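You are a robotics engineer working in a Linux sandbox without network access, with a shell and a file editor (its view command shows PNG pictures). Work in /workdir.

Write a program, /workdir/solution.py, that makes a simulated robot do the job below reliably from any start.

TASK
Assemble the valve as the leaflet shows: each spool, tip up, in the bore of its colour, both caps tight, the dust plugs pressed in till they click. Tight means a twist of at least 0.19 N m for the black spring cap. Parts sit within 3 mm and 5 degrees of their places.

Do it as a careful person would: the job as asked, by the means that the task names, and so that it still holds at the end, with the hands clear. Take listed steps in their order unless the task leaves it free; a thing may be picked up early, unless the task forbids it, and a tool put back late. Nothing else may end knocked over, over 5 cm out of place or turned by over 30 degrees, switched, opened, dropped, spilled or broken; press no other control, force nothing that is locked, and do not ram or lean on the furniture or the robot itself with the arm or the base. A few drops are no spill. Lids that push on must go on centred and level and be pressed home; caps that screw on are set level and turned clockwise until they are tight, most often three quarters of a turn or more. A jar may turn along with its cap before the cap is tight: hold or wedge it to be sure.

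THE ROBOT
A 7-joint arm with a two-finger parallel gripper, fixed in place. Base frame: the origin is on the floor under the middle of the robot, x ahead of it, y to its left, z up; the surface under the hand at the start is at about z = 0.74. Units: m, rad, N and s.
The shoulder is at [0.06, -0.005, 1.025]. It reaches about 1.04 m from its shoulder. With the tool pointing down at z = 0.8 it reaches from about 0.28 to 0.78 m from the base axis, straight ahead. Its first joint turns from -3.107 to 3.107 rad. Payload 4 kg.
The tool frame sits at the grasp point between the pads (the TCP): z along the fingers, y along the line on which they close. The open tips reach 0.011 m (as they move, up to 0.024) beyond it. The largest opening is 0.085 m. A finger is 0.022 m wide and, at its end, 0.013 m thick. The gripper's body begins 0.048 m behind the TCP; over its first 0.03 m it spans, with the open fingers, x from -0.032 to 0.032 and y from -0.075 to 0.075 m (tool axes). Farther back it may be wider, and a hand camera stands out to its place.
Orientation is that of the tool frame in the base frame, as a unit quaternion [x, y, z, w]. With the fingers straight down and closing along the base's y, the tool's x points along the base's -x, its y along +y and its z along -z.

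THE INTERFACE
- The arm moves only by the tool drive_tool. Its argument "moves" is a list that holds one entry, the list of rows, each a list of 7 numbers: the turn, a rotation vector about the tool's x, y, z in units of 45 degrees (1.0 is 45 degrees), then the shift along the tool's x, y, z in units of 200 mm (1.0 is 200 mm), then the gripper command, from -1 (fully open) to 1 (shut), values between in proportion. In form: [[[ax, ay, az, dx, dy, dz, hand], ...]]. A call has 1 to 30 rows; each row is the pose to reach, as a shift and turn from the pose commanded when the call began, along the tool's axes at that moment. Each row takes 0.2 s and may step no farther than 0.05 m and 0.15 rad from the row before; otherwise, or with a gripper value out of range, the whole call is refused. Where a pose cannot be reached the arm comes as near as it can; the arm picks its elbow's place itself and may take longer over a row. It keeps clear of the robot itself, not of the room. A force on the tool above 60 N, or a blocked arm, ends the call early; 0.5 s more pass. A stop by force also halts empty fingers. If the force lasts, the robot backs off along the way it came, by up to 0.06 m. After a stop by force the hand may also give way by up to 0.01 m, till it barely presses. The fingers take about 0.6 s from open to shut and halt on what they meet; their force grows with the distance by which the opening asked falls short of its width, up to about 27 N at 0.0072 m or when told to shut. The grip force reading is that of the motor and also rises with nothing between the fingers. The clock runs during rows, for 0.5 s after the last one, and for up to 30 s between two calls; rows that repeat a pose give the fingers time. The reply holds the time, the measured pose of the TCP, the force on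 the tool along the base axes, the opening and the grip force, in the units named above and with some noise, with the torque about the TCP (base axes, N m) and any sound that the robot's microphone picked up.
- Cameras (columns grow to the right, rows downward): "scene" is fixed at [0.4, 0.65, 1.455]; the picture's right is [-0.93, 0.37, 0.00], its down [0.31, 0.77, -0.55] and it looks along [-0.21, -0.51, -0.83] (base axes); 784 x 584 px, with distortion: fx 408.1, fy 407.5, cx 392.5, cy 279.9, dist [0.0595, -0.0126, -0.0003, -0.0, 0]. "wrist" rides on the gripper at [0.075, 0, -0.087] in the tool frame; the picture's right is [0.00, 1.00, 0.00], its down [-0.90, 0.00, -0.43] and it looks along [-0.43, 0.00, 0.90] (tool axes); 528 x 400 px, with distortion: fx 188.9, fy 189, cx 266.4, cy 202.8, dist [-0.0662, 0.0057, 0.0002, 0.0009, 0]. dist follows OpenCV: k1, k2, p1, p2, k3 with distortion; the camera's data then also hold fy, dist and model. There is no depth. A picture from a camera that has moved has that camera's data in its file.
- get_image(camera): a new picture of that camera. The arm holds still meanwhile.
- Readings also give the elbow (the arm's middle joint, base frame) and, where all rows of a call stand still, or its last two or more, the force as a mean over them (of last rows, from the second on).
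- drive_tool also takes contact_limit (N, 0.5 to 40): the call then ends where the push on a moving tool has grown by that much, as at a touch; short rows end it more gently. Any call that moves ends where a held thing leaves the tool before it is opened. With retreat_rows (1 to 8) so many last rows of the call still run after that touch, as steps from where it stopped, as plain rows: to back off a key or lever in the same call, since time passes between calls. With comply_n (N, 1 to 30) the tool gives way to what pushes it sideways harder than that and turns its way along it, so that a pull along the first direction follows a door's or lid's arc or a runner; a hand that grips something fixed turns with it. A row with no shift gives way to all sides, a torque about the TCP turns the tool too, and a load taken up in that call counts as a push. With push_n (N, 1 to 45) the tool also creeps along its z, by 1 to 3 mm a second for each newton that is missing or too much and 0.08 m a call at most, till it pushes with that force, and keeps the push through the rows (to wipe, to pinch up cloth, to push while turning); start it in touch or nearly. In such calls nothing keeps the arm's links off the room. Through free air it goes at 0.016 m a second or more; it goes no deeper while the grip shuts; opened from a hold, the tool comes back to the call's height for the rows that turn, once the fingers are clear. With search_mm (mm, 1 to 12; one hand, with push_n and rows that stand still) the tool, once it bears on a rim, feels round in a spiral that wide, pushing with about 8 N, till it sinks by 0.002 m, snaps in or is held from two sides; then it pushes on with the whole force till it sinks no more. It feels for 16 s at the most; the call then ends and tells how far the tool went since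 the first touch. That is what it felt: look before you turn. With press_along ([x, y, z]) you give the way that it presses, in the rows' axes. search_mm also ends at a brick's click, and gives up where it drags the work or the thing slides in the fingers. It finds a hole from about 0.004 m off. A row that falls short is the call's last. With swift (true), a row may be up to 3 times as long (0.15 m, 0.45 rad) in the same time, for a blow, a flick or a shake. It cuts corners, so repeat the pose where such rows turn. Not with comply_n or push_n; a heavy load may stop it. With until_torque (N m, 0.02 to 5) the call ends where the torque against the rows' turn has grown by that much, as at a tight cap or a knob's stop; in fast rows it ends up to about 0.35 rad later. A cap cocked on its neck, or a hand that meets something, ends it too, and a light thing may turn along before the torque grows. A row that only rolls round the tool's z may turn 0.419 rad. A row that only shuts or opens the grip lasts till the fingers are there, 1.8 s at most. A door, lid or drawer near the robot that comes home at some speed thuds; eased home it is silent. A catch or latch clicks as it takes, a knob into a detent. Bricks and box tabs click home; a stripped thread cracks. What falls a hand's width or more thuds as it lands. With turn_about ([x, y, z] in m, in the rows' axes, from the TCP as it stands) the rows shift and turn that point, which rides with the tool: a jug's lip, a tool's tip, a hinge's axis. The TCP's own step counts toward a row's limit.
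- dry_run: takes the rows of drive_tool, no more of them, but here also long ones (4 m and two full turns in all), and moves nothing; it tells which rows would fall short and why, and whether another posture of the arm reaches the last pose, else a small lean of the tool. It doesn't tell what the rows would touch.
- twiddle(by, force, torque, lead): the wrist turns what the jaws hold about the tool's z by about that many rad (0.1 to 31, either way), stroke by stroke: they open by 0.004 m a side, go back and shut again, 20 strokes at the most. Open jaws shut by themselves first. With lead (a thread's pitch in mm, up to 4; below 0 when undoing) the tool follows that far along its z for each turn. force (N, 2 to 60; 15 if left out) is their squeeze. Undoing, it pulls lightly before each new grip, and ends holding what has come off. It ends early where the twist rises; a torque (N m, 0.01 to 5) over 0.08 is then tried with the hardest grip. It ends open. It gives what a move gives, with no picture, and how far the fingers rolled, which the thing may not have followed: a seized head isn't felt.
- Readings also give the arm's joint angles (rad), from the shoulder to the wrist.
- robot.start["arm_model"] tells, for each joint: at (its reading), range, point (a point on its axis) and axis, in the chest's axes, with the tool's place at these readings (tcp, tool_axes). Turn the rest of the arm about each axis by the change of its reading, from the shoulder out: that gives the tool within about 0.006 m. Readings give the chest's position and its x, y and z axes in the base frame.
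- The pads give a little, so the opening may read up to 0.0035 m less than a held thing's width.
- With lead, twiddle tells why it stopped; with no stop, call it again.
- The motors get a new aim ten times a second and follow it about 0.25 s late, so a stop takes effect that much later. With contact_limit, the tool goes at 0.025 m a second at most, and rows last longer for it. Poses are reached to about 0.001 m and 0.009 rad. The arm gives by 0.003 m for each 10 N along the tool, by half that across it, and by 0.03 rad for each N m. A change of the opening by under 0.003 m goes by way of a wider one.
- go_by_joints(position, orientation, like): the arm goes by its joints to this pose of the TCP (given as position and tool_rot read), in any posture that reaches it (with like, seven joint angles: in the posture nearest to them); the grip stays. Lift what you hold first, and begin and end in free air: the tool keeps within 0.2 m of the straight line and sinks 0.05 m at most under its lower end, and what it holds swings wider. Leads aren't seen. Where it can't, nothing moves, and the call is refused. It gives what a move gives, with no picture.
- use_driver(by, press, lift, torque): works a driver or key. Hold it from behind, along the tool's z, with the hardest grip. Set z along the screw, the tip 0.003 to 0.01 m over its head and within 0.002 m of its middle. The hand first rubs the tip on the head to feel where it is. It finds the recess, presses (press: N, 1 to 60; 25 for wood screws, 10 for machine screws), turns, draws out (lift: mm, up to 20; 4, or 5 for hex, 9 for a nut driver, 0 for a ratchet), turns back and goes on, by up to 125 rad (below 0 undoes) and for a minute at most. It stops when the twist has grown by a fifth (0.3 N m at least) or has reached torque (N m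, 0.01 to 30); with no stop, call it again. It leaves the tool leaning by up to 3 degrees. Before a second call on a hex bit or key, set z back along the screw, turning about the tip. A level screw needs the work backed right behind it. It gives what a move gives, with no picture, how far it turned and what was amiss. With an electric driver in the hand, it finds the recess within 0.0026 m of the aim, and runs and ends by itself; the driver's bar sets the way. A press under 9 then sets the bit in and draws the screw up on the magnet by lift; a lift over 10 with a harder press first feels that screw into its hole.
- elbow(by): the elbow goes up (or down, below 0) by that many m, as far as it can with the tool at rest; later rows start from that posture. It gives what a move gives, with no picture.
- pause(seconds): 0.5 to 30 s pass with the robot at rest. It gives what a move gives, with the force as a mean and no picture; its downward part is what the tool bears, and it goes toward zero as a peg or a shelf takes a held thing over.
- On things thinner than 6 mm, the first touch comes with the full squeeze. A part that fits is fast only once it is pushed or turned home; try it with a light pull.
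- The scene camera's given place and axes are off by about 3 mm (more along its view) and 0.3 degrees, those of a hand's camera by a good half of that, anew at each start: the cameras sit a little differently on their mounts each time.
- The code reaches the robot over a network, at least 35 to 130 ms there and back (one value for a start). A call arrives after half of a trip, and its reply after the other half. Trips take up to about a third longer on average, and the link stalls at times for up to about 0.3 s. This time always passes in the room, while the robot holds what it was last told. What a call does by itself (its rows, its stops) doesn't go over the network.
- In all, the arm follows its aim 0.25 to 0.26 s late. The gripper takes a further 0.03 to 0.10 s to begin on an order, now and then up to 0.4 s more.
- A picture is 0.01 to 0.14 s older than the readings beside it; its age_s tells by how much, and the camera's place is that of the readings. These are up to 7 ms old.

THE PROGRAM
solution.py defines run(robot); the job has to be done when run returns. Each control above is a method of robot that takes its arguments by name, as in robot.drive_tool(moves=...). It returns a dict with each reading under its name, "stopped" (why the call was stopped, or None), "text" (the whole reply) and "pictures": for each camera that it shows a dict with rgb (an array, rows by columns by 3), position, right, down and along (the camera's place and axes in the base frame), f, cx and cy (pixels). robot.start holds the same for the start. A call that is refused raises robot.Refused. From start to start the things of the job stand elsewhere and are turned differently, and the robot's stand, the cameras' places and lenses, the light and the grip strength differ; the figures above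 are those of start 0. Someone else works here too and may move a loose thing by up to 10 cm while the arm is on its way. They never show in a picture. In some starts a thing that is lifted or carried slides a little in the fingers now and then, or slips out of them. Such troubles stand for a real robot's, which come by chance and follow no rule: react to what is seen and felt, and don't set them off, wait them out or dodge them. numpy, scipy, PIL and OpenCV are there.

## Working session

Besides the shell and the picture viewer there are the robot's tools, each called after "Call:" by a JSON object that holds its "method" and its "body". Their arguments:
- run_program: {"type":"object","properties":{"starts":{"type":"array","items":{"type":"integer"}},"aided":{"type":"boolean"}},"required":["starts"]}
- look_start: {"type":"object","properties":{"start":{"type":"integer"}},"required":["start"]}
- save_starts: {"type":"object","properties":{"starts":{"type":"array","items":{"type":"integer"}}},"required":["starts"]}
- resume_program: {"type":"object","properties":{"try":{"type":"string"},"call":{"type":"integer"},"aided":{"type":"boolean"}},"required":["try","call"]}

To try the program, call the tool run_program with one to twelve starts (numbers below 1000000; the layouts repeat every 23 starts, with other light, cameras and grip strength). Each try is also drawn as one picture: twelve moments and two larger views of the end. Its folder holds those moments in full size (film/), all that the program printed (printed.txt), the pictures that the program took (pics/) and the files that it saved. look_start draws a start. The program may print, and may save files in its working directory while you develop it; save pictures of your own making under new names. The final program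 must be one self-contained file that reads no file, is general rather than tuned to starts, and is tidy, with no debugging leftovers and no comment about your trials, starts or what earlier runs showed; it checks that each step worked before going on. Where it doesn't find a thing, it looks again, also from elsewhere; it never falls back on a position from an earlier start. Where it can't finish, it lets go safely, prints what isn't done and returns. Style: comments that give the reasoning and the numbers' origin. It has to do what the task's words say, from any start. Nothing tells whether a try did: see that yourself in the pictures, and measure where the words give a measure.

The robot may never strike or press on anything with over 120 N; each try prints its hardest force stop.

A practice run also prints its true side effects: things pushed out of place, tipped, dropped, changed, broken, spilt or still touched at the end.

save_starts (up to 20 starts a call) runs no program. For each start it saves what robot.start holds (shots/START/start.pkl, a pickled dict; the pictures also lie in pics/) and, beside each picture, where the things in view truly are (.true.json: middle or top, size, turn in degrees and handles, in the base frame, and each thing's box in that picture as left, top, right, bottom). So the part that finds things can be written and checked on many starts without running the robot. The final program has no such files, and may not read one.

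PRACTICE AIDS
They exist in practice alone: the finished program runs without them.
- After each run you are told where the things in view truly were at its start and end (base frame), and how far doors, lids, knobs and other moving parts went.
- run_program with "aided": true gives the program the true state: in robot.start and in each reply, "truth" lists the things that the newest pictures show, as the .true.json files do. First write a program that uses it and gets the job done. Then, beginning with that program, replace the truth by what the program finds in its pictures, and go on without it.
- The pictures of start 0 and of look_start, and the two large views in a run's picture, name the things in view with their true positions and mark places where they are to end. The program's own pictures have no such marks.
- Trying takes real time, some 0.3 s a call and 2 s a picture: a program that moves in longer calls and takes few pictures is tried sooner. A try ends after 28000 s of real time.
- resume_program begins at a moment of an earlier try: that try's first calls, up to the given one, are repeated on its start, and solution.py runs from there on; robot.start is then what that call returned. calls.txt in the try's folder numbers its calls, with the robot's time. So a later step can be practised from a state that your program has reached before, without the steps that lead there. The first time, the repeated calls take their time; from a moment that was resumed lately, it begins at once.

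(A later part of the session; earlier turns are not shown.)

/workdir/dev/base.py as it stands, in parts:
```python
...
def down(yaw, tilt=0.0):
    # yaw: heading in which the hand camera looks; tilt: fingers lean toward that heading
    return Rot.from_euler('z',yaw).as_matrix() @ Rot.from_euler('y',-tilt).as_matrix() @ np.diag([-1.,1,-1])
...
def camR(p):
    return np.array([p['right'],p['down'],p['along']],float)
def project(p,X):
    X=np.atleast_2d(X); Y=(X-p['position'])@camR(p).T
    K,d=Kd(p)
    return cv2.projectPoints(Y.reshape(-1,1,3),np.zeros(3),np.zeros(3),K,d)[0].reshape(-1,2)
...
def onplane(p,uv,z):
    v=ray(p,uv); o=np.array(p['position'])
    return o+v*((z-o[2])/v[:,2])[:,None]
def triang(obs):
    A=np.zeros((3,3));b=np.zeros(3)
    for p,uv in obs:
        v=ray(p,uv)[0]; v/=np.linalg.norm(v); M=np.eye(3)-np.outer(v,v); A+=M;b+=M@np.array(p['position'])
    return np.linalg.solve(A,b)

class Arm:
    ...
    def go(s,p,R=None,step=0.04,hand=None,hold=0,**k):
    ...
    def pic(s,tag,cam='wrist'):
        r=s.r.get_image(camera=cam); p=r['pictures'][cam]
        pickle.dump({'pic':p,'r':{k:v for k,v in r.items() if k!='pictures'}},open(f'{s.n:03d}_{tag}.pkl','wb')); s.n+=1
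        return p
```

```bash
cd /workdir; cat > dev/e1.py <<'E'
def run(robot):
    a=Arm(robot)
    yaw=np.radians(51); f=np.array([np.cos(yaw),np.sin(yaw),0]); l=np.array([-f[1],f[0],0])
    c=np.array([0.538,0.565,0.0])
    a.go([0.42,0.36,1.08],down(yaw))
    for s in (0.12,0,-0.12):
        a.go(c-0.06*f+s*l+[0,0,0.96],down(yaw,np.radians(22))); a.pic('leaf')
    for s in (-0.15,-0.05,0.05,0.15):
        a.go(c+0.03*f+s*l+[0,0,0.97],down(yaw,np.radians(22))); a.pic('leaf')
    for s in (0.15,0.05,-0.05,-0.15):
        a.go(c-0.04*f+s*l+[0,0,0.87],down(yaw,np.radians(22))); a.pic('leaf')
    v=np.array([0.42,0.38,0])
    a.go(v+[0,0,0.95],down(yaw)); a.pic('valve')
    for k in (0,-60,-120,60,120):
        y=yaw+np.radians(k); ff=np.array([np.cos(y),np.sin(y),0])
        a.go(v+[0,0,0.88],down(y)); a.pic('valve'); print(a.last['text'])
    a.go(v+[0,0,0.95],down(yaw))
    a.go(v-0.09*f+[0,0,0.87],down(yaw,0.5)); a.pic('valve')
    a.go([0.27,0.56,0.92],down(1.2)); a.pic('spool')
    a.go([0.25,0.52,0.86],down(1.2,0.5)); a.pic('spool')
    a.go([0.182,0.478,0.90],down(1.2))
    a.go([0.182,0.478,0.79],down(1.2)); a.pic('ring')
    a.go([0.182,0.478,0.90],down(1.2))
    a.go([0.557,0.236,0.90],down(0.4))
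    a.go([0.557,0.236,0.80],down(0.4)); a.pic('plug')
    a.go([0.557,0.236,0.90],down(0.4))
E
cat dev/base.py dev/e1.py > solution.py
```

```text
(no output)
```

Call:
{"method": "run_program", "body": {"starts": [0], "aided": true}}

```text
start 0: the program ran to its end; ended at 58 s after 50 calls; force stops 0; side effects: none; picture: runs/004_start0/film.png
truly, at the start (base frame, m): blue-tipped spool middle [0.31, 0.611, 0.803], turned -18.0 degrees; orange wiper ring middle [0.182, 0.478, 0.744], turned 90.0 degrees; green spring middle [0.578, 0.305, 0.755], turned -4.0 degrees; yellow-tipped spool middle [0.243, 0.633, 0.803], turned -18.0 degrees; orange wiper ring middle [0.095, 0.559, 0.744], turned 76.0 degrees; green spring middle [0.302, 0.348, 0.755], turned -143.0 degrees; black spring cap middle [0.509, 0.437, 0.767], turned -142.0 degrees; black spring cap middle [0.369, 0.24, 0.767], turned 155.0 degrees; red dust plug middle [0.292, 0.446, 0.752], turned 43.0 degrees; red dust plug middle [0.557, 0.236, 0.752], turned -171.0 degrees; red dust plug middle [0.722, 0.17, 0.752], turned 96.0 degrees; dust plug rack middle [0.498, 0.145, 0.749], turned -45.0 degrees
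truly, at the end (base frame, m): blue-tipped spool middle [0.31, 0.611, 0.803], turned -18.0 degrees; orange wiper ring middle [0.182, 0.478, 0.744], turned 90.0 degrees; green spring middle [0.578, 0.305, 0.755], turned -4.0 degrees; yellow-tipped spool middle [0.243, 0.633, 0.803], turned -18.0 degrees; orange wiper ring middle [0.095, 0.559, 0.744], turned 76.0 degrees; green spring middle [0.302, 0.348, 0.755], turned -143.0 degrees; black spring cap middle [0.509, 0.437, 0.767], turned -142.0 degrees; black spring cap middle [0.369, 0.24, 0.767], turned 155.0 degrees; red dust plug middle [0.292, 0.446, 0.752], turned 43.0 degrees; red dust plug middle [0.557, 0.236, 0.752], turned -171.0 degrees; red dust plug middle [0.722, 0.17, 0.752], turned 96.0 degrees; dust plug rack middle [0.498, 0.145, 0.749], turned -45.0 degrees; leaflet middle [0.595, 0.643, 0.873], turned -38.0 degrees
clock: 23.4
position: [0.4188, 0.3774, 0.8798]
tool_rot: [-0.434, 0.901, -0.002, 0.001]
wrist_force: [0.7, 0.8, -0.6]
torque: [-0.01, 0.0, 0.03]
grip_width: 0.085
grip_force: 0.1
joint angles: [0.197, 1.192, -1.515, 1.459, 1.19, 1.564, 2.396]
elbow: [0.4427, 0.0644, 1.1869]
joints allow a turn about the tool's z of: [6.283, -0.698]
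chest position: [0.0, 0.0001, 1.0248]
chest axes: [[1.0, 0.0, 0.0], [0.0, 1.0, 0.0], [0.0, 0.0, 1.0]]
clock: 25.9
position: [0.4175, 0.38, 0.8775]
tool_rot: [0.081, 0.997, -0.002, -0.001]
wrist_force: [0.6, 0.1, 0.2]
torque: [0.0, -0.01, -0.01]
grip_width: 0.085
grip_force: 0.1
joint angles: [0.215, 1.093, -1.354, 1.452, 1.063, 1.438, 1.4]
elbow: [0.4255, 0.0698, 1.2237]
joints allow a turn about the tool's z of: [5.934, -1.745]
chest position: [0.0, 0.0001, 1.0248]
chest axes: [[1.0, 0.0, 0.0], [0.0, 1.0, 0.0], [0.0, 0.0, 1.0]]
clock: 28.3
position: [0.4212, 0.3807, 0.8796]
tool_rot: [0.567, 0.824, 0.002, 0.0]
wrist_force: [-0.4, 1.1, -1.0]
torque: [-0.06, 0.0, -0.01]
grip_width: 0.085
grip_force: 0.2
joint angles: [0.244, 0.983, -1.175, 1.45, 0.918, 1.311, 0.449]
elbow: [0.3986, 0.073, 1.2625]
joints allow a turn about the tool's z of: [4.887, -2.793]
chest position: [0.0, 0.0001, 1.0248]
chest axes: [[1.0, 0.0, 0.0], [0.0, 1.0, 0.0], [0.0, 0.0, 1.0]]
clock: 33.9
position: [0.4195, 0.3789, 0.8805]
tool_rot: [0.825, -0.565, 0.0, -0.001]
wrist_force: [0.4, -0.2, -1.0]
torque: [-0.03, 0.03, -0.01]
grip_width: 0.085
grip_force: 0.1
joint angles: [0.546, 0.707, -0.454, 1.47, 0.335, 1.04, -2.274]
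elbow: [0.2949, 0.1355, 1.3469]
joints allow a turn about the tool's z of: [1.745, -5.934]
chest position: [0.0, 0.0001, 1.0248]
chest axes: [[1.0, 0.0, 0.0], [0.0, 1.0, 0.0], [0.0, 0.0, 1.0]]
clock: 36.3
position: [0.4202, 0.38, 0.8806]
tool_rot: [0.997, -0.078, -0.001, 0.0]
wrist_force: [-0.2, 0.1, 0.0]
torque: [0.02, 0.02, 0.02]
grip_width: 0.085
grip_force: 0.0
joint angles: [0.405, 0.785, -0.735, 1.454, 0.553, 1.115, -1.395]
elbow: [0.333, 0.1095, 1.3257]
joints allow a turn about the tool's z of: [2.793, -4.887]
chest position: [0.0, 0.0001, 1.0248]
chest axes: [[1.0, 0.0, 0.0], [0.0, 1.0, 0.0], [0.0, 0.0, 1.0]]
```

```bash
cd /workdir; ls runs/004_start0 runs/004_start0/pics | head -120; cat runs/004_start0/calls.txt | head -20; cat > dev/mont.py <<'E'
import sys,pickle,cv2,numpy as np,glob
def load(f): return pickle.load(open(f,'rb'))['pic']
def mont(ims,cols,out):
    h=max(i.shape[0] for i in ims); w=max(i.shape[1] for i in ims)
    rows=(len(ims)+cols-1)//cols; M=np.zeros((rows*h,cols*w,3),np.uint8)
    for k,i in enumerate(ims): M[k//cols*h:k//cols*h+i.shape[0],k%cols*w:k%cols*w+i.shape[1]]=i
    cv2.imwrite(out,M)
if __name__=='__main__':
    out,cols,sc=sys.argv[1],int(sys.argv[2]),float(sys.argv[3]); crop=[int(x) for x in sys.argv[4].split(',')] if sys.argv[4]!='-' else None
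    ims=[]
    for f in sys.argv[5:]:
        im=load(f)['rgb'][:,:,::-1] if f.endswith('pkl') else cv2.imread(f)
        if crop: im=im[crop[1]:crop[3],crop[0]:crop[2]]
        im=cv2.resize(np.ascontiguousarray(im),None,fx=sc,fy=sc,interpolation=cv2.INTER_CUBIC)
        cv2.putText(im,f.split('/')[-1].rsplit('.',1)[0],(3,14),0,0.5,(0,255,255),1); ims.append(im)
    mont(ims,cols,out)
E
python3 dev/mont.py view/a.png 2 1.6 0,0,528,290 runs/004_start0/00[0-7]_leaf.pkl;  python3 dev/mont.py view/b.png 2 1.6 0,0,528,290 runs/004_start0/0{08,09,10}_leaf.pkl runs/004_start0/01[1-5]_*.pkl
```

```text
runs/004_start0:
000_leaf.pkl
001_leaf.pkl
002_leaf.pkl
003_leaf.pkl
004_leaf.pkl
005_leaf.pkl
006_leaf.pkl
007_leaf.pkl
008_leaf.pkl
009_leaf.pkl
010_leaf.pkl
011_valve.pkl
012_valve.pkl
013_valve.pkl
014_valve.pkl
015_valve.pkl
016_valve.pkl
017_valve.pkl
018_spool.pkl
019_spool.pkl
020_ring.pkl
021_plug.pkl
calls.txt
film
film.png
pics
printed.txt
solution.py

runs/004_start0/pics:
000_scene.json
000_scene.png
000_wrist.json
000_wrist.png
003_wrist.json
003_wrist.png
006_wrist.json
006_wrist.png
008_wrist.json
008_wrist.png
010_wrist.json
010_wrist.png
012_wrist.json
012_wrist.png
015_wrist.json
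015_wrist.png
017_wrist.json
017_wrist.png
019_wrist.json
019_wrist.png
021_wrist.json
021_wrist.png
024_wrist.json
024_wrist.png
026_wrist.json
026_wrist.png
028_wrist.json
028_wrist.png
031_wrist.json
031_wrist.png
033_wrist.json
033_wrist.png
035_wrist.json
035_wrist.png
038_wrist.json
038_wrist.png
040_wrist.json
040_wrist.png
044_wrist.json
044_wrist.png
047_wrist.json
047_wrist.png
049_wrist.json
049_wrist.png
053_wrist.json
053_wrist.png
058_wrist.json
058_wrist.png
1 2.0 s drive_tool
2 3.9 s drive_tool
3 4.0 s get_image
4 5.5 s drive_tool
5 5.5 s get_image
6 6.7 s drive_tool
7 6.7 s get_image
8 8.6 s drive_tool
9 8.6 s get_image
10 9.8 s drive_tool
11 9.8 s get_image
12 11.0 s drive_tool
13 11.1 s get_image
14 13.1 s drive_tool
15 13.1 s get_image
16 14.5 s drive_tool
17 14.5 s get_image
18 15.7 s drive_tool
19 15.8 s get_image
20 17.7 s drive_tool
```

View /workdir/view/a.png

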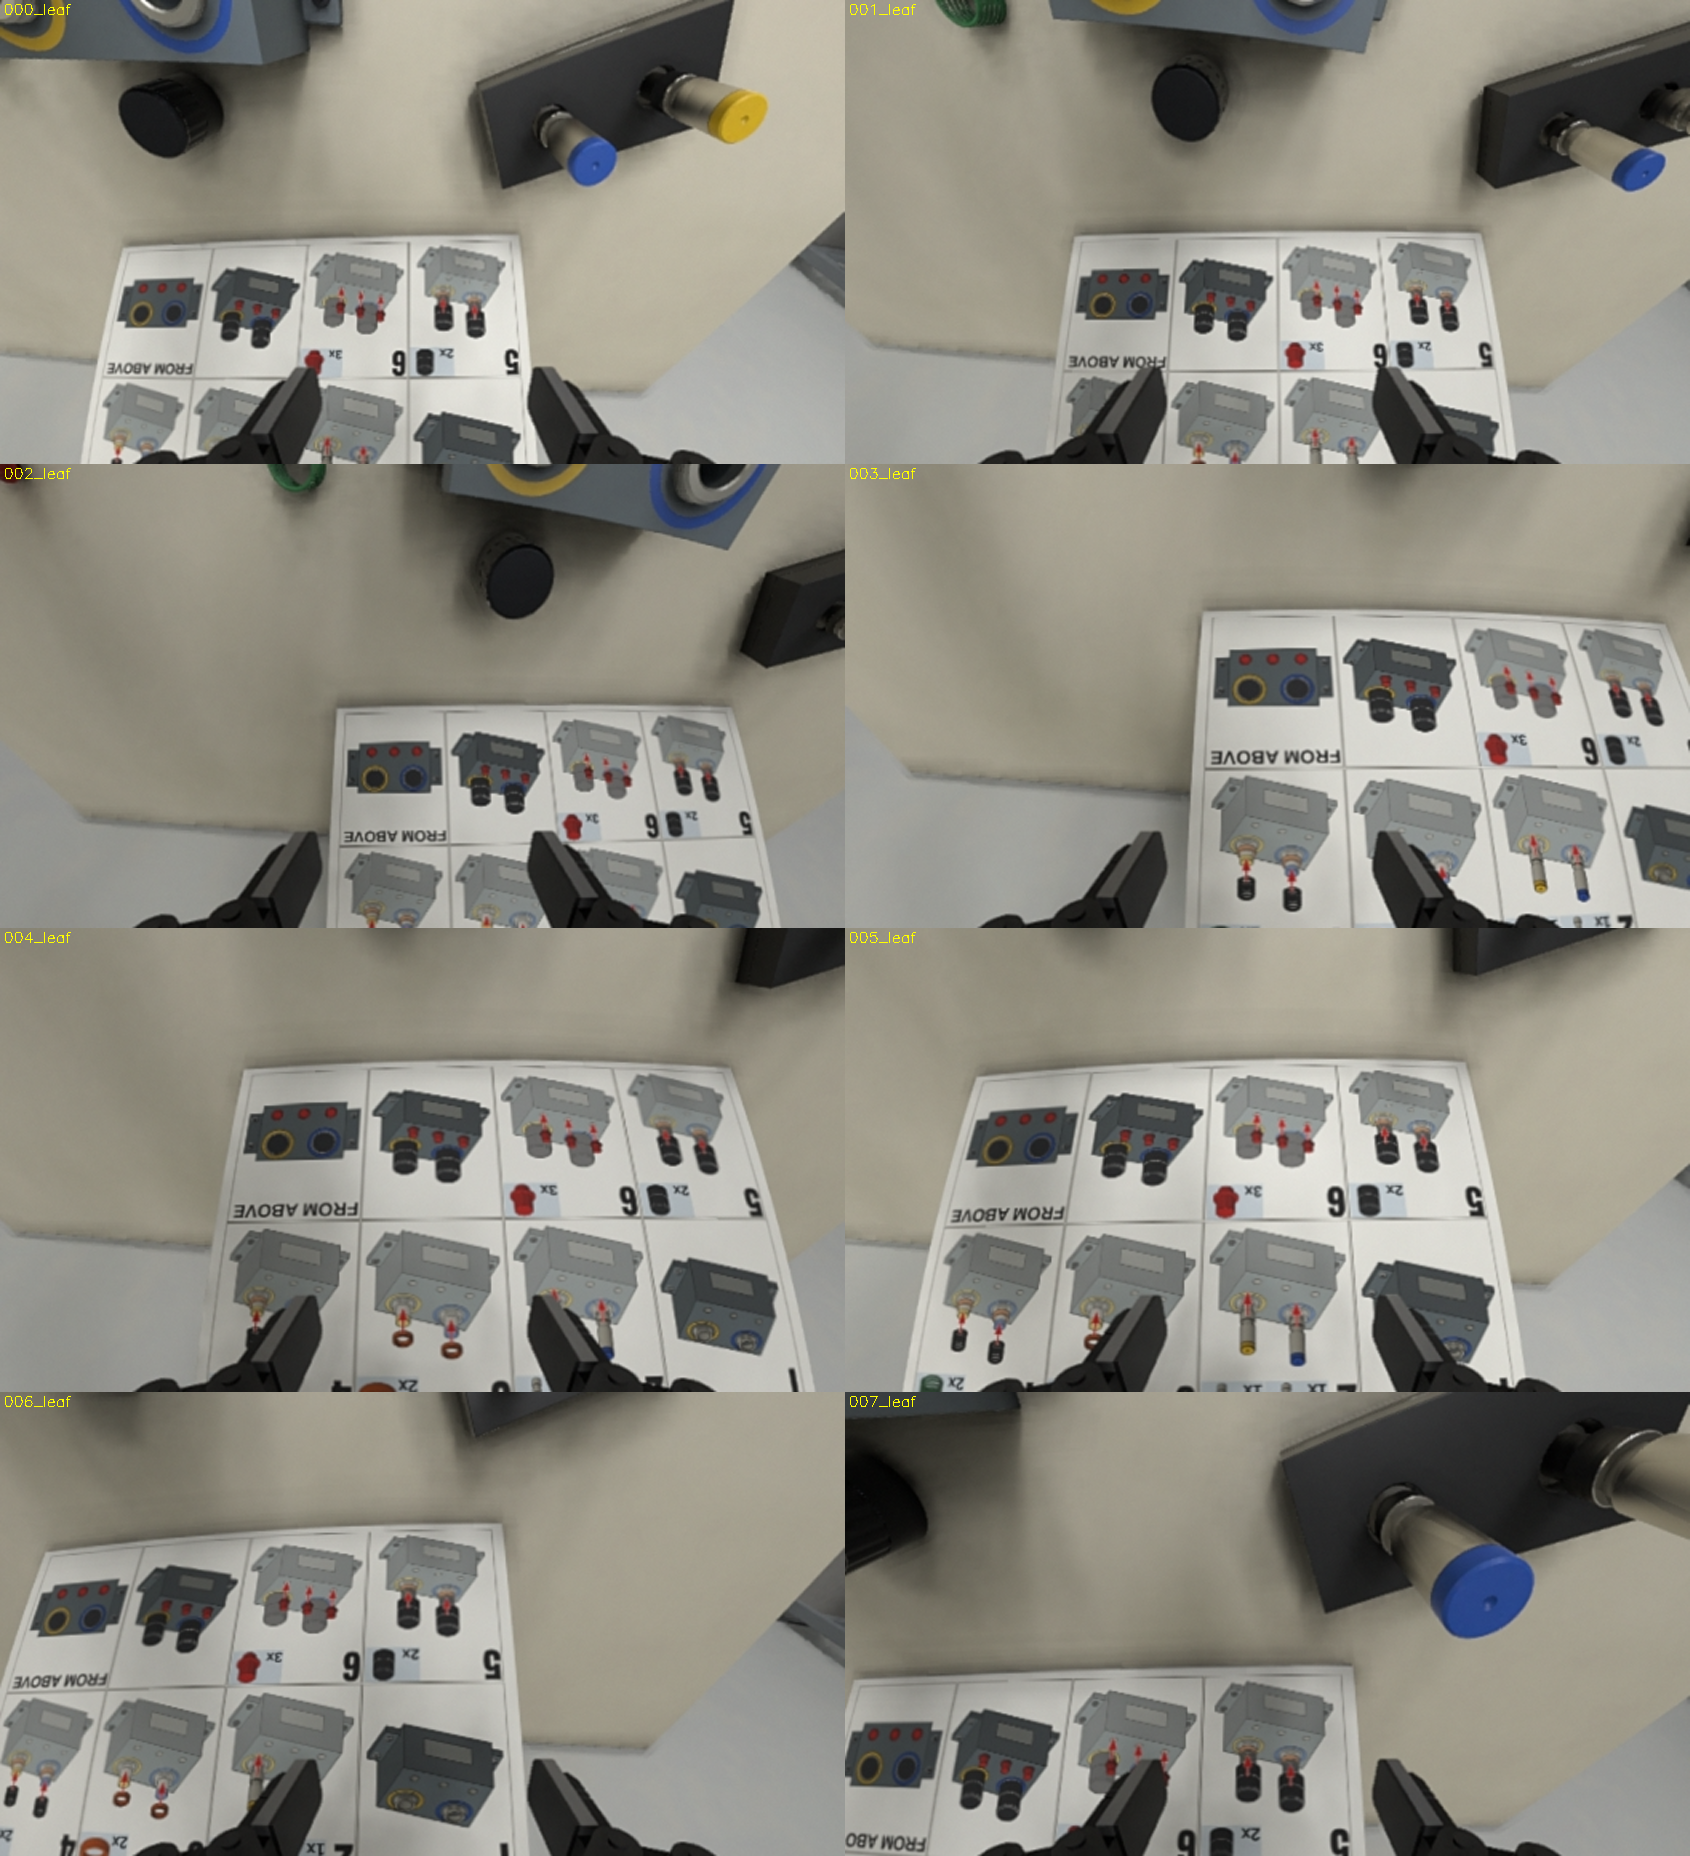

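View /workdir/view/b.png

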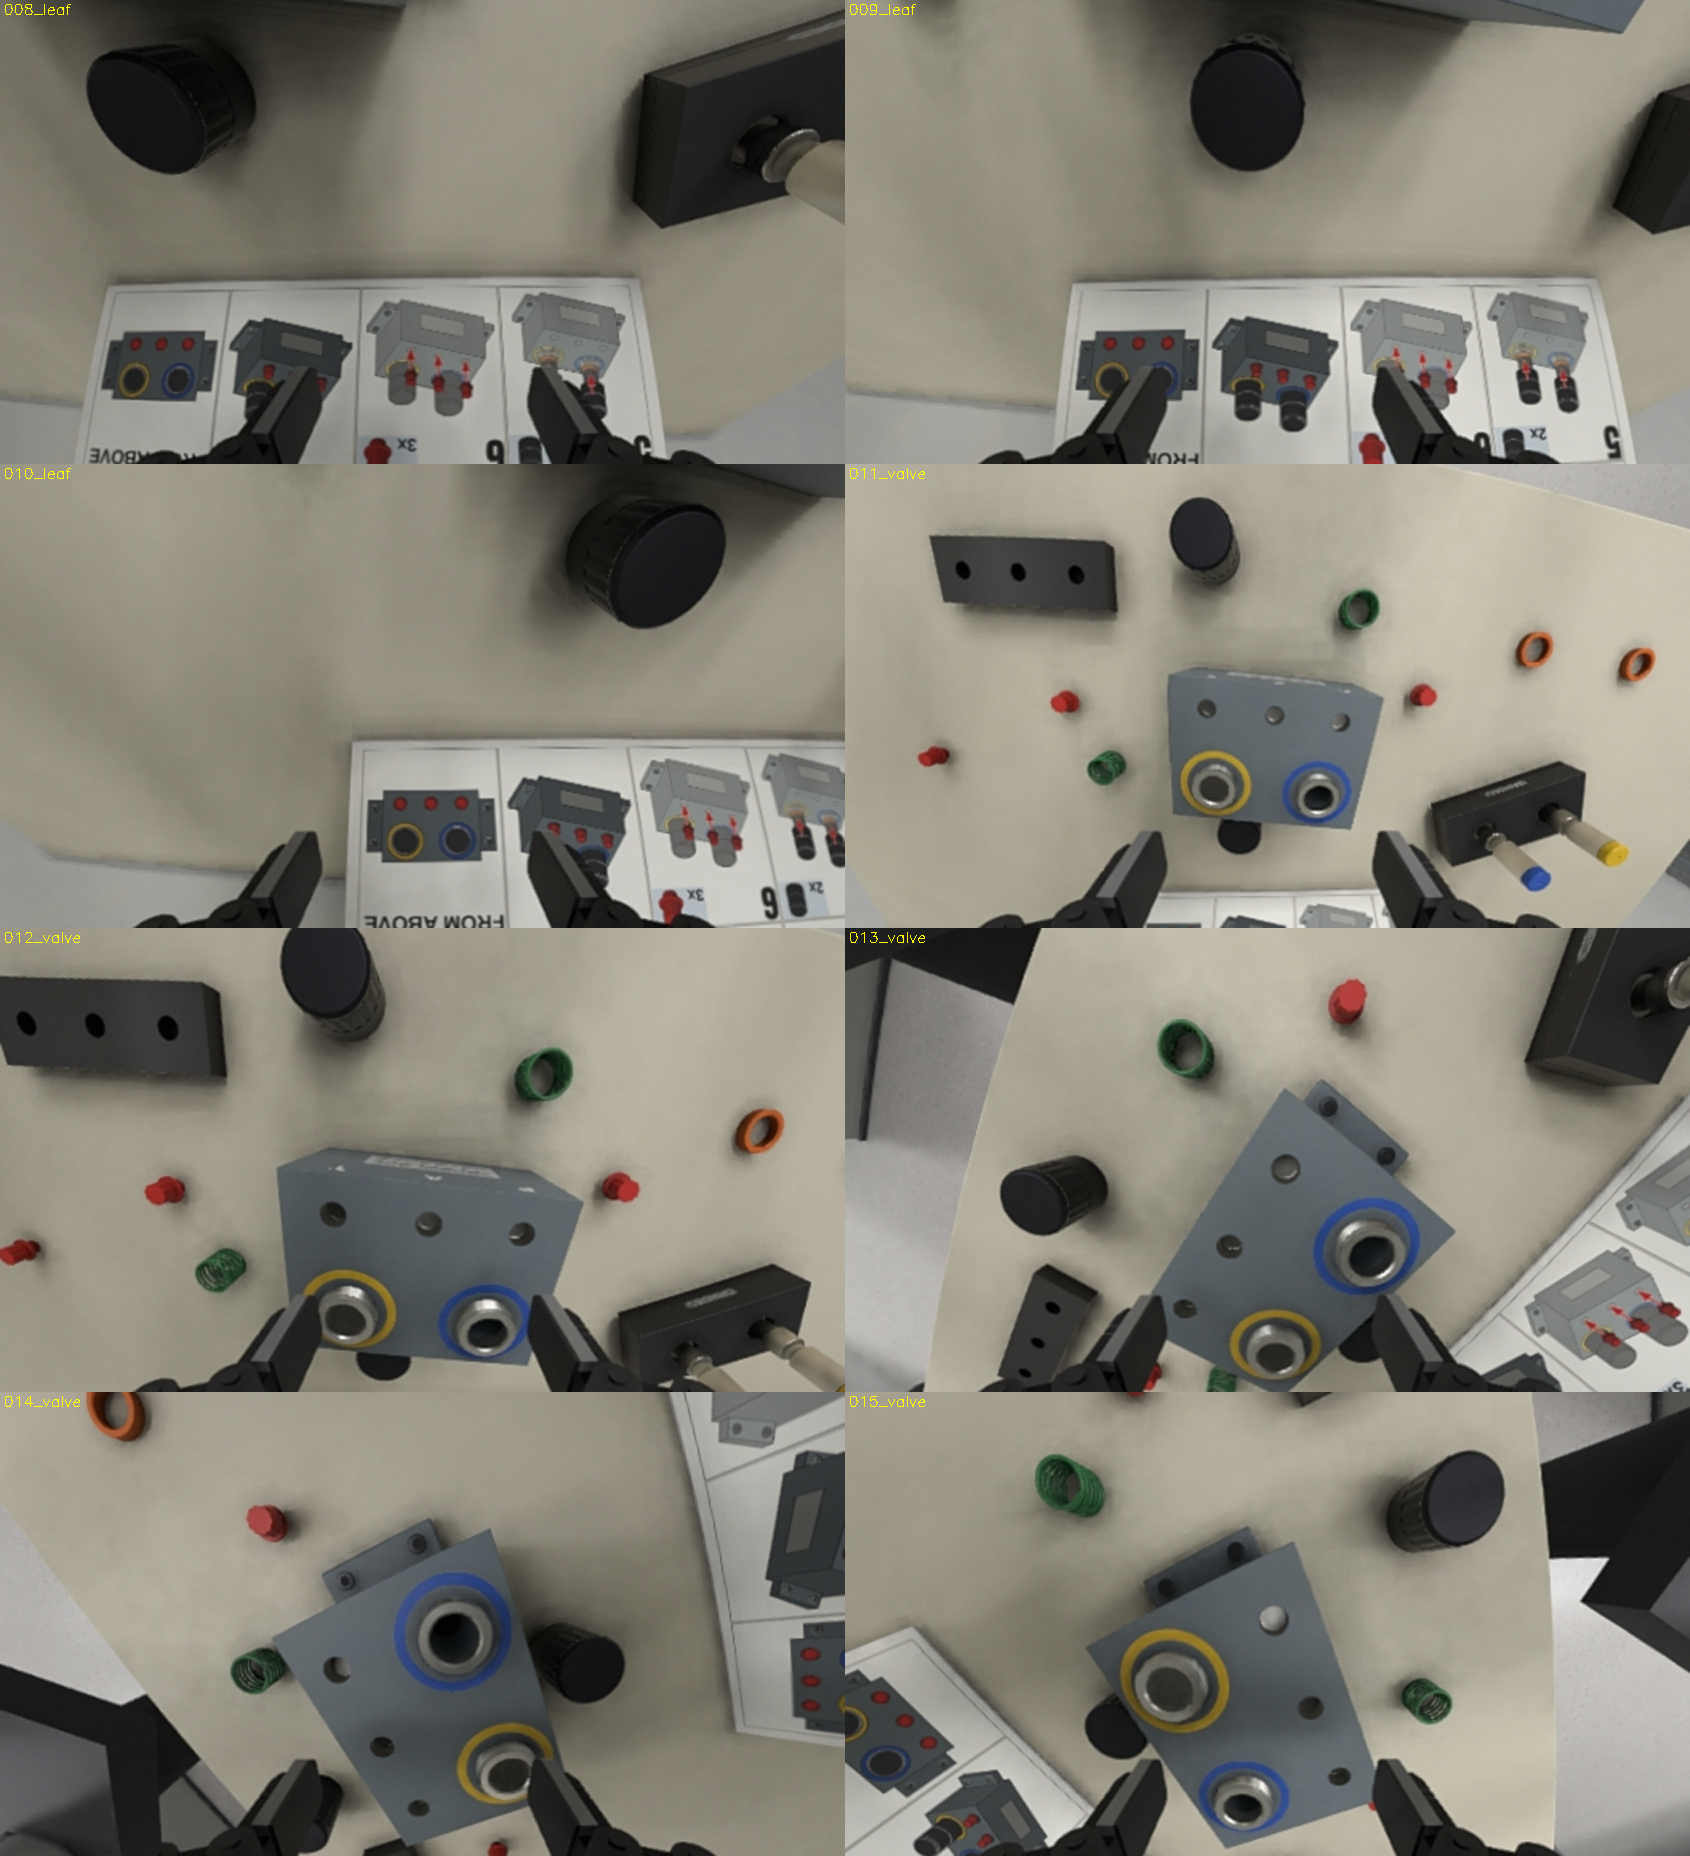

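```bash
cd /workdir; python3 dev/mont.py view/c.png 2 1.6 - runs/004_start0/01[789]_*.pkl runs/004_start0/02*_*.pkl runs/004_start0/012*.pkl
```

```text
(no output)
```

View /workdir/view/c.png

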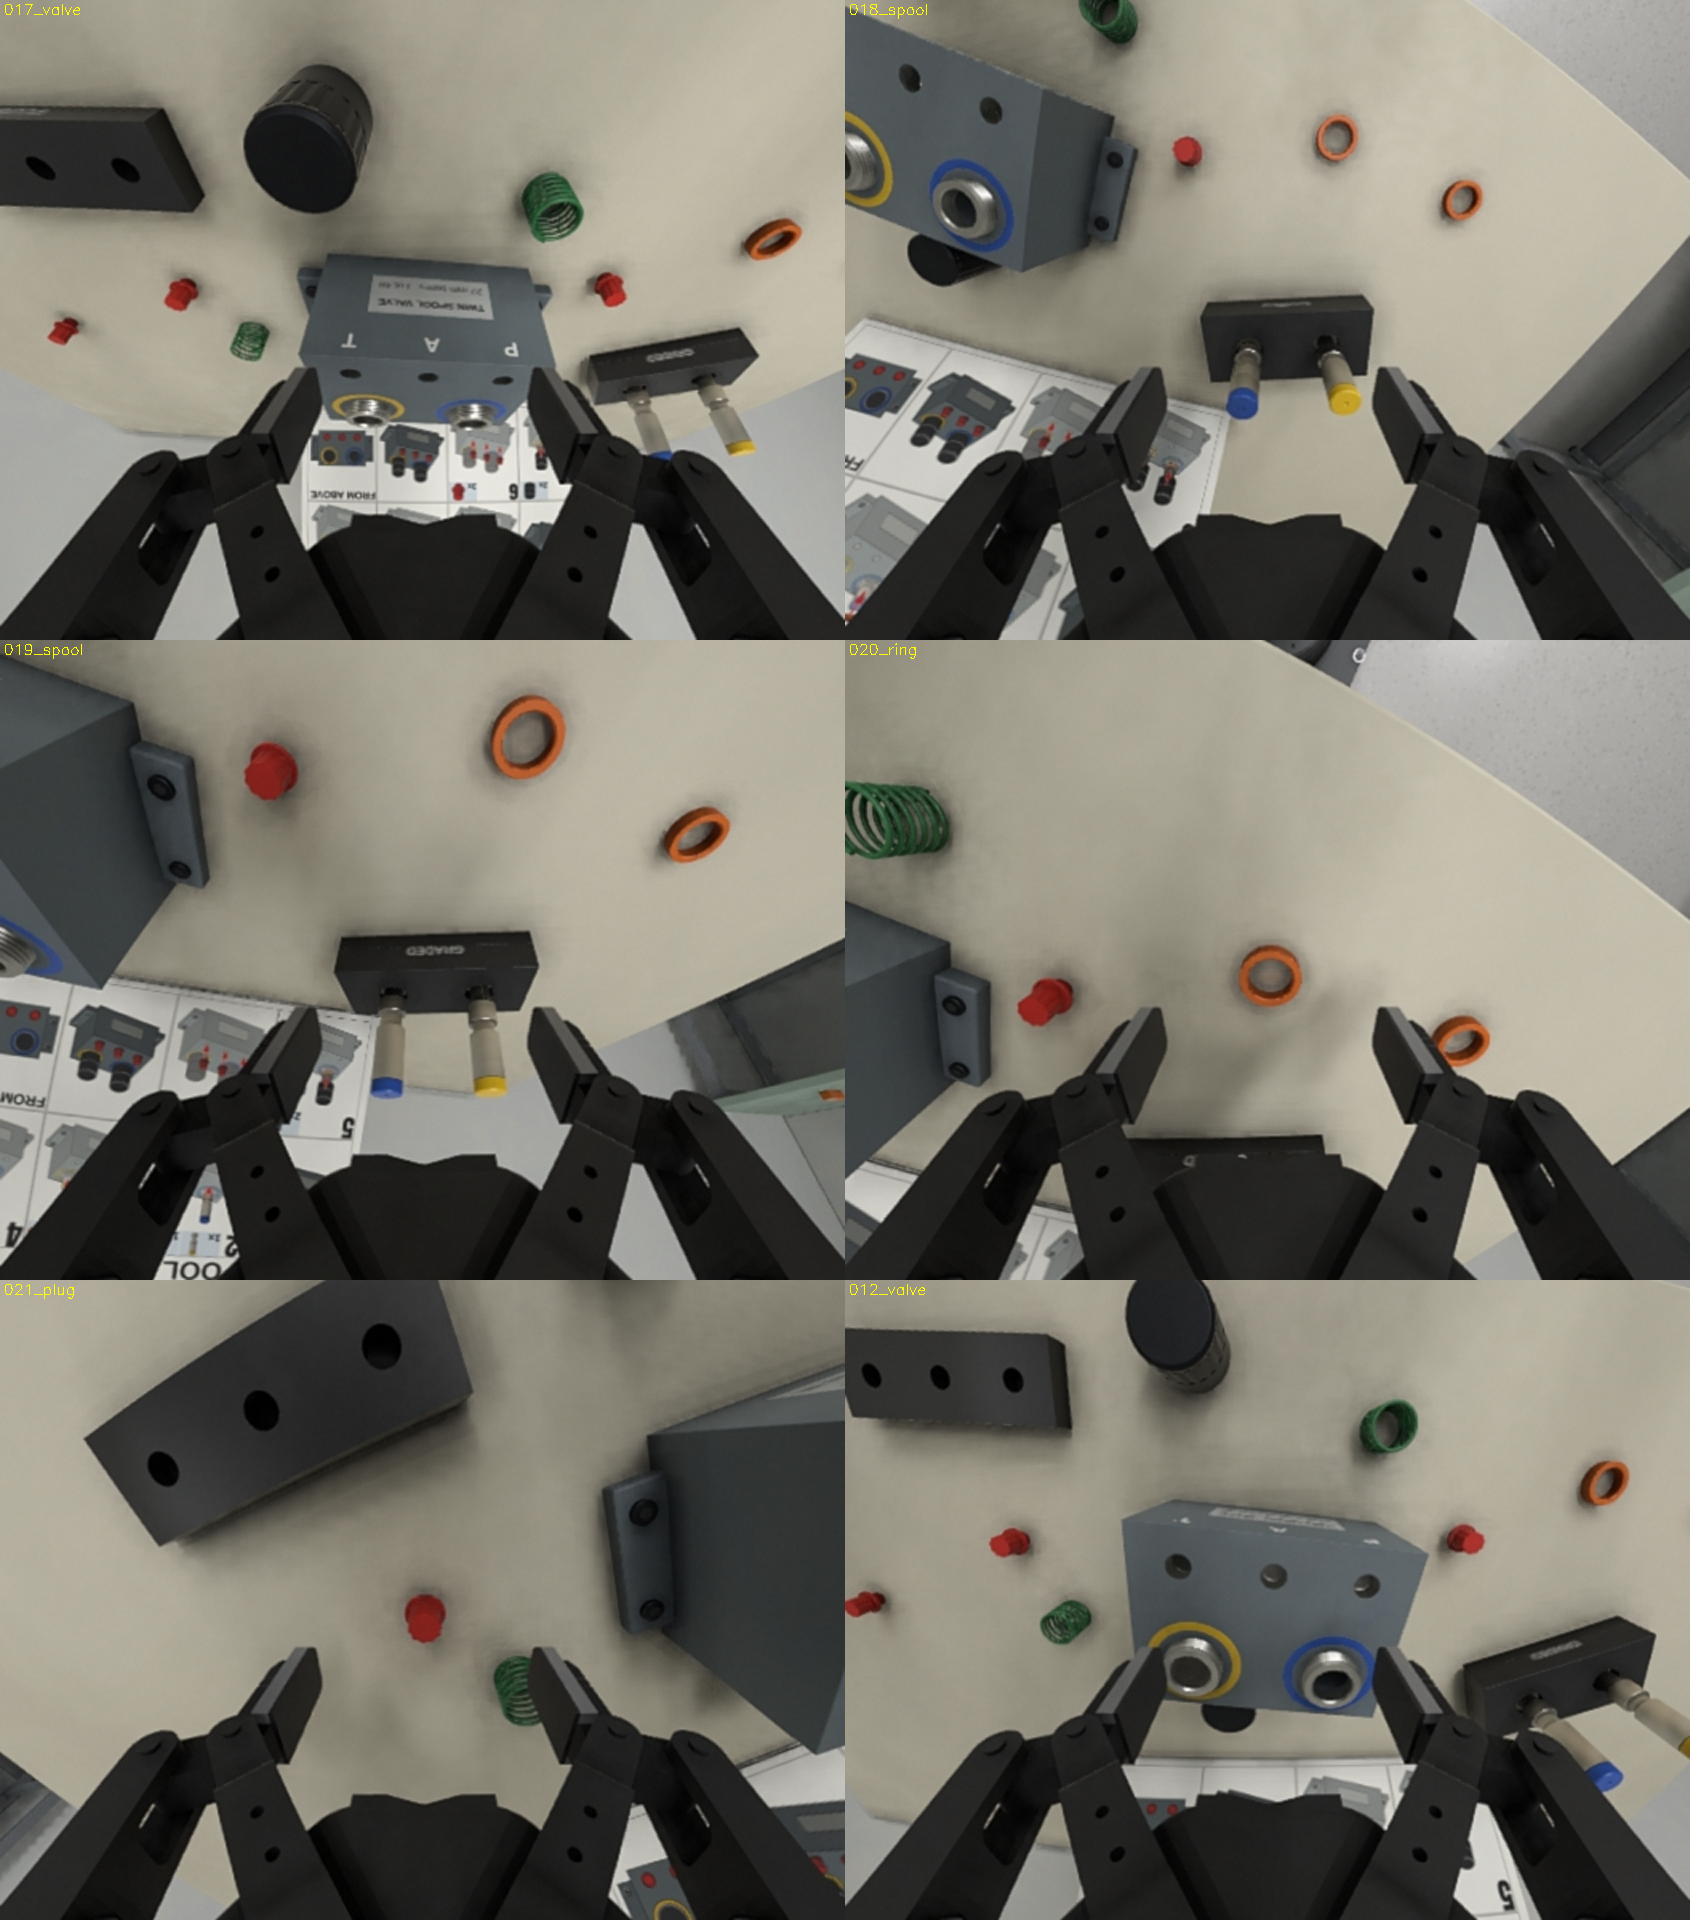

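```bash
cd /workdir; python3 - <<'E'
import sys; sys.path.insert(0,'dev')
from mont import *
R='runs/004_start0/'
def c(f,x,y,h=50,s=5):
    im=load(R+f)['rgb'][:,:,::-1]; return cv2.resize(np.ascontiguousarray(im[max(0,y-h):y+h,max(0,x-h):x+h]),None,fx=s,fy=s,interpolation=cv2.INTER_CUBIC)
mont([c('014_valve.pkl',283,150),c('015_valve.pkl',205,182),c('017_valve.pkl',230,250,25,10),c('019_spool.pkl',275,250),c('020_ring.pkl',125,226,25,10),c('017_valve.pkl',113,183,25,10),c('020_ring.pkl',266,210,25,10),c('020_ring.pkl',50,112),c('017_valve.pkl',193,88)],3,'view/a.png')
E
```

```text
(no output)
```

View /workdir/view/a.png

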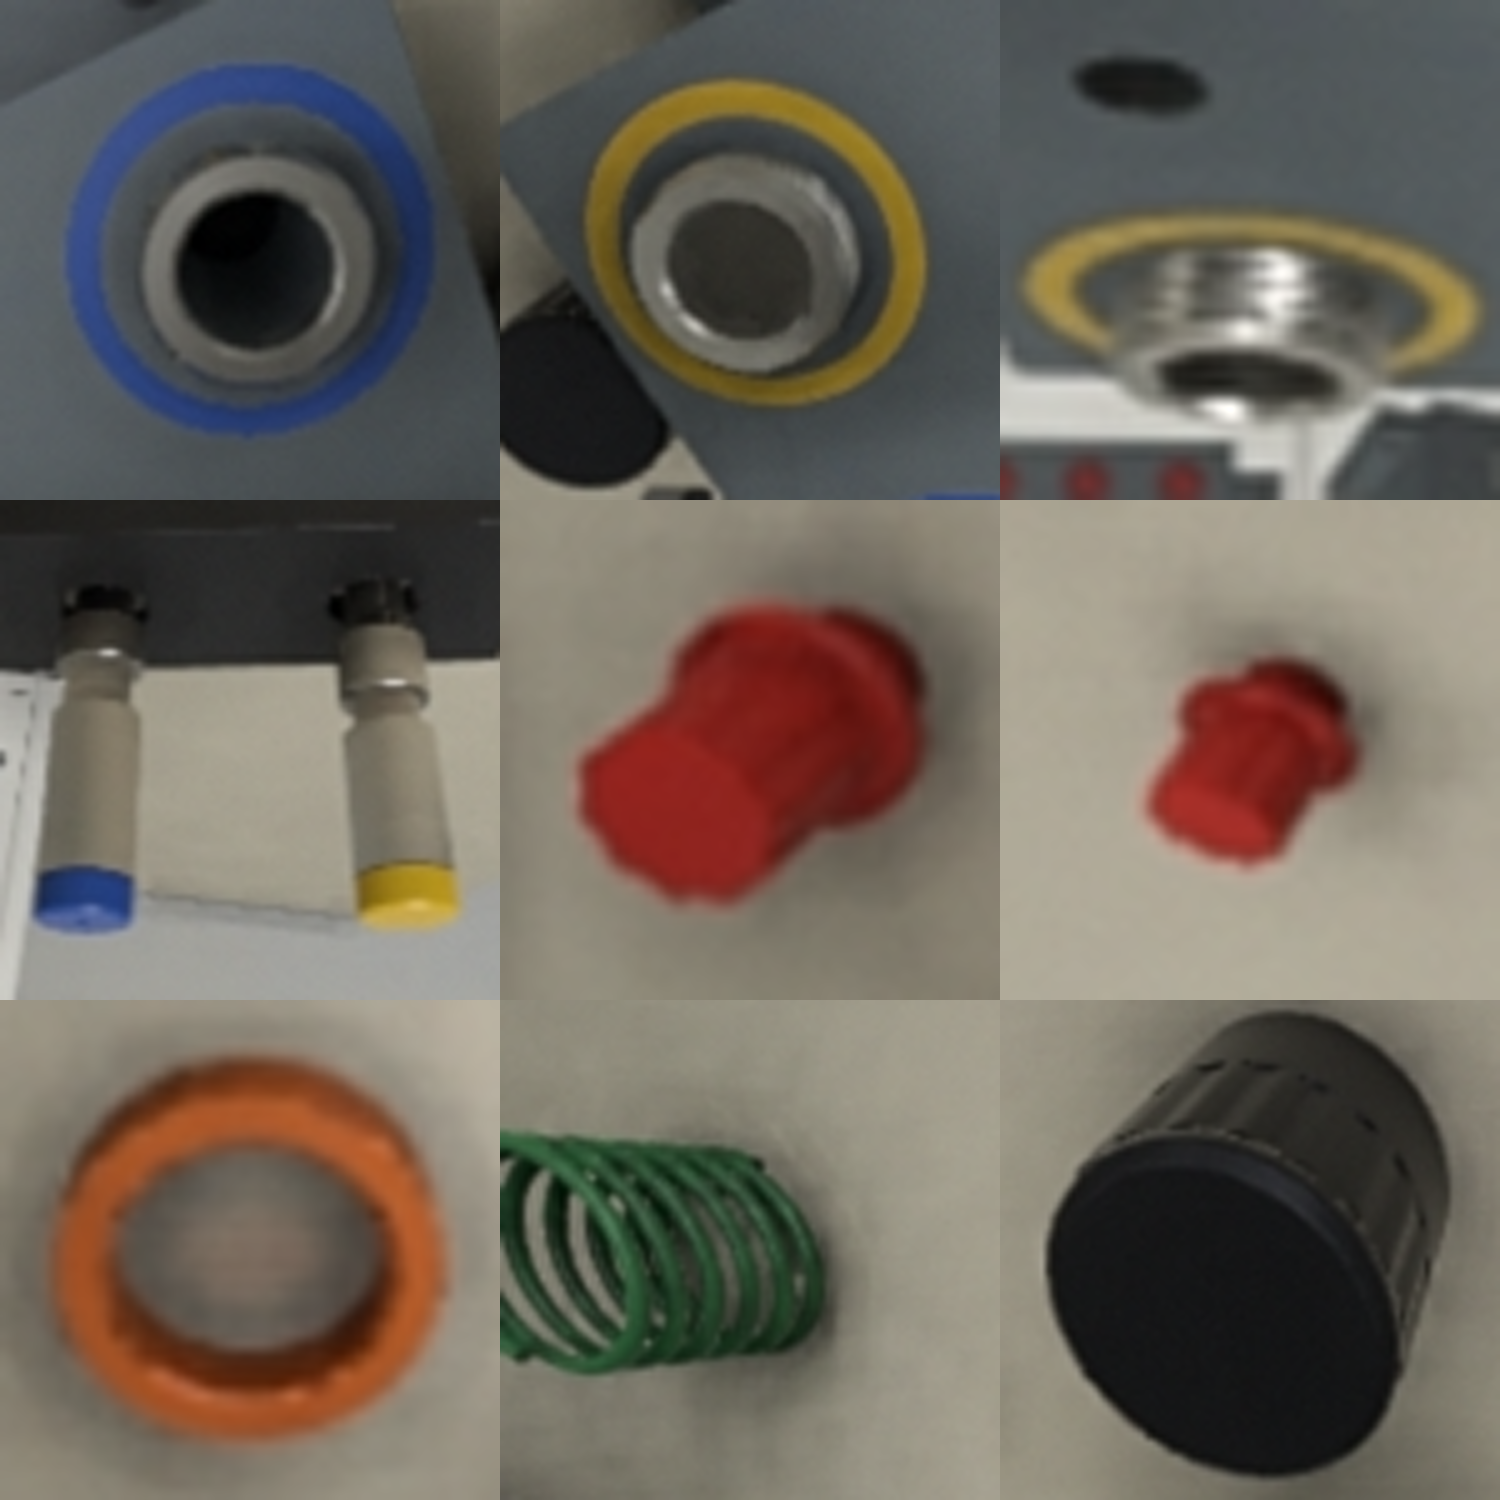

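```bash
cd /workdir; cat > dev/geom1.py <<'E'
import sys,glob; sys.path.insert(0,'dev')
from base import *
from mont import load,mont
from scipy.optimize import least_squares
from scipy.ndimage import map_coordinates
P=[load(f) for f in sorted(glob.glob('runs/004_start0/01[1-7]_*.pkl'))]
def corr(p,c):
    q=dict(p); R=camR(p); q['position']=np.array(p['position'])+R.T@c[:3]
    R2=Rot.from_rotvec(c[3:]).as_matrix()@R; q['right'],q['down'],q['along']=R2; return q
def feat(p,k):
    im=p['rgb'].astype(np.float32)
    if k=='y': return (im[...,0]+im[...,1])/2-im[...,2]
    if k=='b': return im[...,2]-(im[...,0]+im[...,1])/2
    return im.mean(2)
def edges(p,F,c,r,sign,w,thr):
    a=np.linspace(0,2*np.pi,72,endpoint=False); u=np.c_[np.cos(a),np.sin(a),0*a]
    x=project(p,c+r*u); n=project(p,c+(r+1e-4)*u)-x; t=np.roll(x,-1,0)-np.roll(x,1,0); t/=np.linalg.norm(t,axis=1)[:,None]
    nn=np.c_[t[:,1],-t[:,0]]; nn*=np.sign((nn*n).sum(1))[:,None]
    s=np.arange(-w,w+.01,.25); pts=x[:,None]+s[None,:,None]*nn[:,None]
    v=map_coordinates(F,[pts[...,1],pts[...,0]],order=3,mode='nearest')
    g=sign*(v[:,4:]-v[:,:-4]); s2=s[2:-2]; j=g.argmax(1); out=[]
    for i in range(len(a)):
        if 0<j[i]<len(s2)-1 and g[i,j[i]]>thr and x[i,1]<228:
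            y0,y1,y2=g[i,j[i]-1:j[i]+2]; out.append(x[i]+nn[i]*(s2[j[i]]+.25*.5*(y0-y2)/(y0-2*y1+y2)))
    return np.array(out).reshape(-1,2)
def blob(p,k):
    F=feat(p,k); m=(F>30).astype(np.uint8); return m
z=0.82
b=onplane(P[3],[(283,150)],z)[0]; y=onplane(P[4],[(205,182)],z)[0]
print(b,y,np.linalg.norm(b-y))
H=[onplane(P[0],[(uv[0]/1.6-528,uv[1]/1.6-290)],z)[0] for uv in [(1206,708),(1274,715),(1341,721)]]
C=[[*b,0.029],[*b,0.0235],[*y,0.029],[*y,0.0235]]+[[*h,0.0068] for h in H]+[[b[0],b[1],0.832,0.0115],[y[0],y[1],0.832,0.0115]]
C=np.array(C); kinds=['b','b','y','y','g','g','g','g','g']; sg=[-1,1,-1,1,1,1,1,1,1]; cal=np.zeros(6)
for it in range(5):
    obs=[]
    for i,p in enumerate(P):
        q=corr(p,cal)
        for j in range(len(C)):
            e=edges(q,feat(p,kinds[j]),C[j,:3],C[j,3],sg[j],4 if it<2 else 2.5,8)
            if len(e)>15: obs.append((i,j,e))
    def res(x):
        cal=x[:6]; C=x[6:].reshape(-1,4); o=[]; Q=[corr(p,cal) for p in P]
        for i,j,e in obs:
            X=onplane(Q[i],e,C[j,2]); o.append((np.linalg.norm(X[:,:2]-C[j,:2],axis=1)-C[j,3])*1e3)
        return np.concatenate(o+[cal[:3]/0.002*0.1,cal[3:]/0.003*0.1])
    r=least_squares(res,np.r_[cal,C.ravel()],loss='cauchy',f_scale=0.2,x_scale=1e-3); cal=r.x[:6]; C=r.x[6:].reshape(-1,4)
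print(cal*1e3); print(np.round(C*1e3,2)); print(np.median(abs(r.fun)))
m=(C[0,:2]+C[2,:2])/2; u=C[2,:2]-C[0,:2]; print(np.linalg.norm(u)); u/=np.linalg.norm(u); v=np.array([-u[1],u[0]])
print(np.round(np.c_[(C[:,:2]-m)@u,(C[:,:2]-m)@v]*1e3,2))
def loc(X): return np.round(np.array([(X[:2]-m)@u,(X[:2]-m)@v,X[2]])*1e3,1)
Q=[corr(p,cal) for p in P]
def px(uv,col,row): return (uv[0]/1.6-528*col,uv[1]/1.6-290*row)
for uv in [(1168,674),(1383,698),(1352,829),(1173,814)]: print(loc(onplane(Q[0],[px(uv,1,1)],C[0,2])[0]))
for uv in [(1286,1089),(1455,1232)]: print(loc(onplane(Q[2],[px(uv,1,2)],C[0,2])[0]))
print('foot',loc(triang([(Q[2],px((1322,1080),1,2)),(Q[3],px((322,1571),0,3))])),loc(triang([(Q[2],px((1408,1155),1,2)),(Q[3],px((430,1519),0,3))])))
print('bolt',loc(triang([(Q[2],px((1328,1107),1,2)),(Q[3],px((346,1580),0,3))])))
pickle.dump((cal,C),open('dev/geom1.pkl','wb'))
E
python3 dev/geom1.py
```

```text
[0.41578585 0.43168184 0.82      ] [0.47678459 0.37571912 0.82      ] 0.08278086065656301
[ -8.9666121  -22.28786405  47.50655861   4.59366668 -59.77792086
 106.40918509]
[[411.31 430.06 772.3   27.6 ]
 [411.27 430.06 772.18  22.51]
 [474.4  380.53 771.97  27.59]
 [474.4  380.54 772.07  22.56]
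 [444.52 329.62 771.55   6.66]
 [406.66 359.33 771.71   6.71]
 [368.86 389.11 771.72   6.67]
 [411.09 430.18 780.74  11.27]
 [474.45 380.61 780.03  11.28]]
0.12866030680296242
0.08021140508349994
[[-4.011e+01  0.000e+00]
 [-4.014e+01 -3.000e-02]
 [ 4.011e+01  0.000e+00]
 [ 4.010e+01  1.000e-02]
 [ 4.804e+01 -5.850e+01]
 [-9.000e-02 -5.851e+01]
 [-4.821e+01 -5.843e+01]
 [-4.035e+01 -5.000e-02]
 [ 4.009e+01  1.000e-01]]
[ 74.1 -79.2 772.3]
[-74.8 -78.7 772.3]
[-76.9  30.6 772.3]
[ 74.1  30.7 772.3]
[-74.9 -77.8 772.3]
[-74.5  31.4 772.3]
foot [-98.9 -61.8 695.4] [-97.2  15.2 700. ]
bolt [-87.6 -49.  700.2]
```

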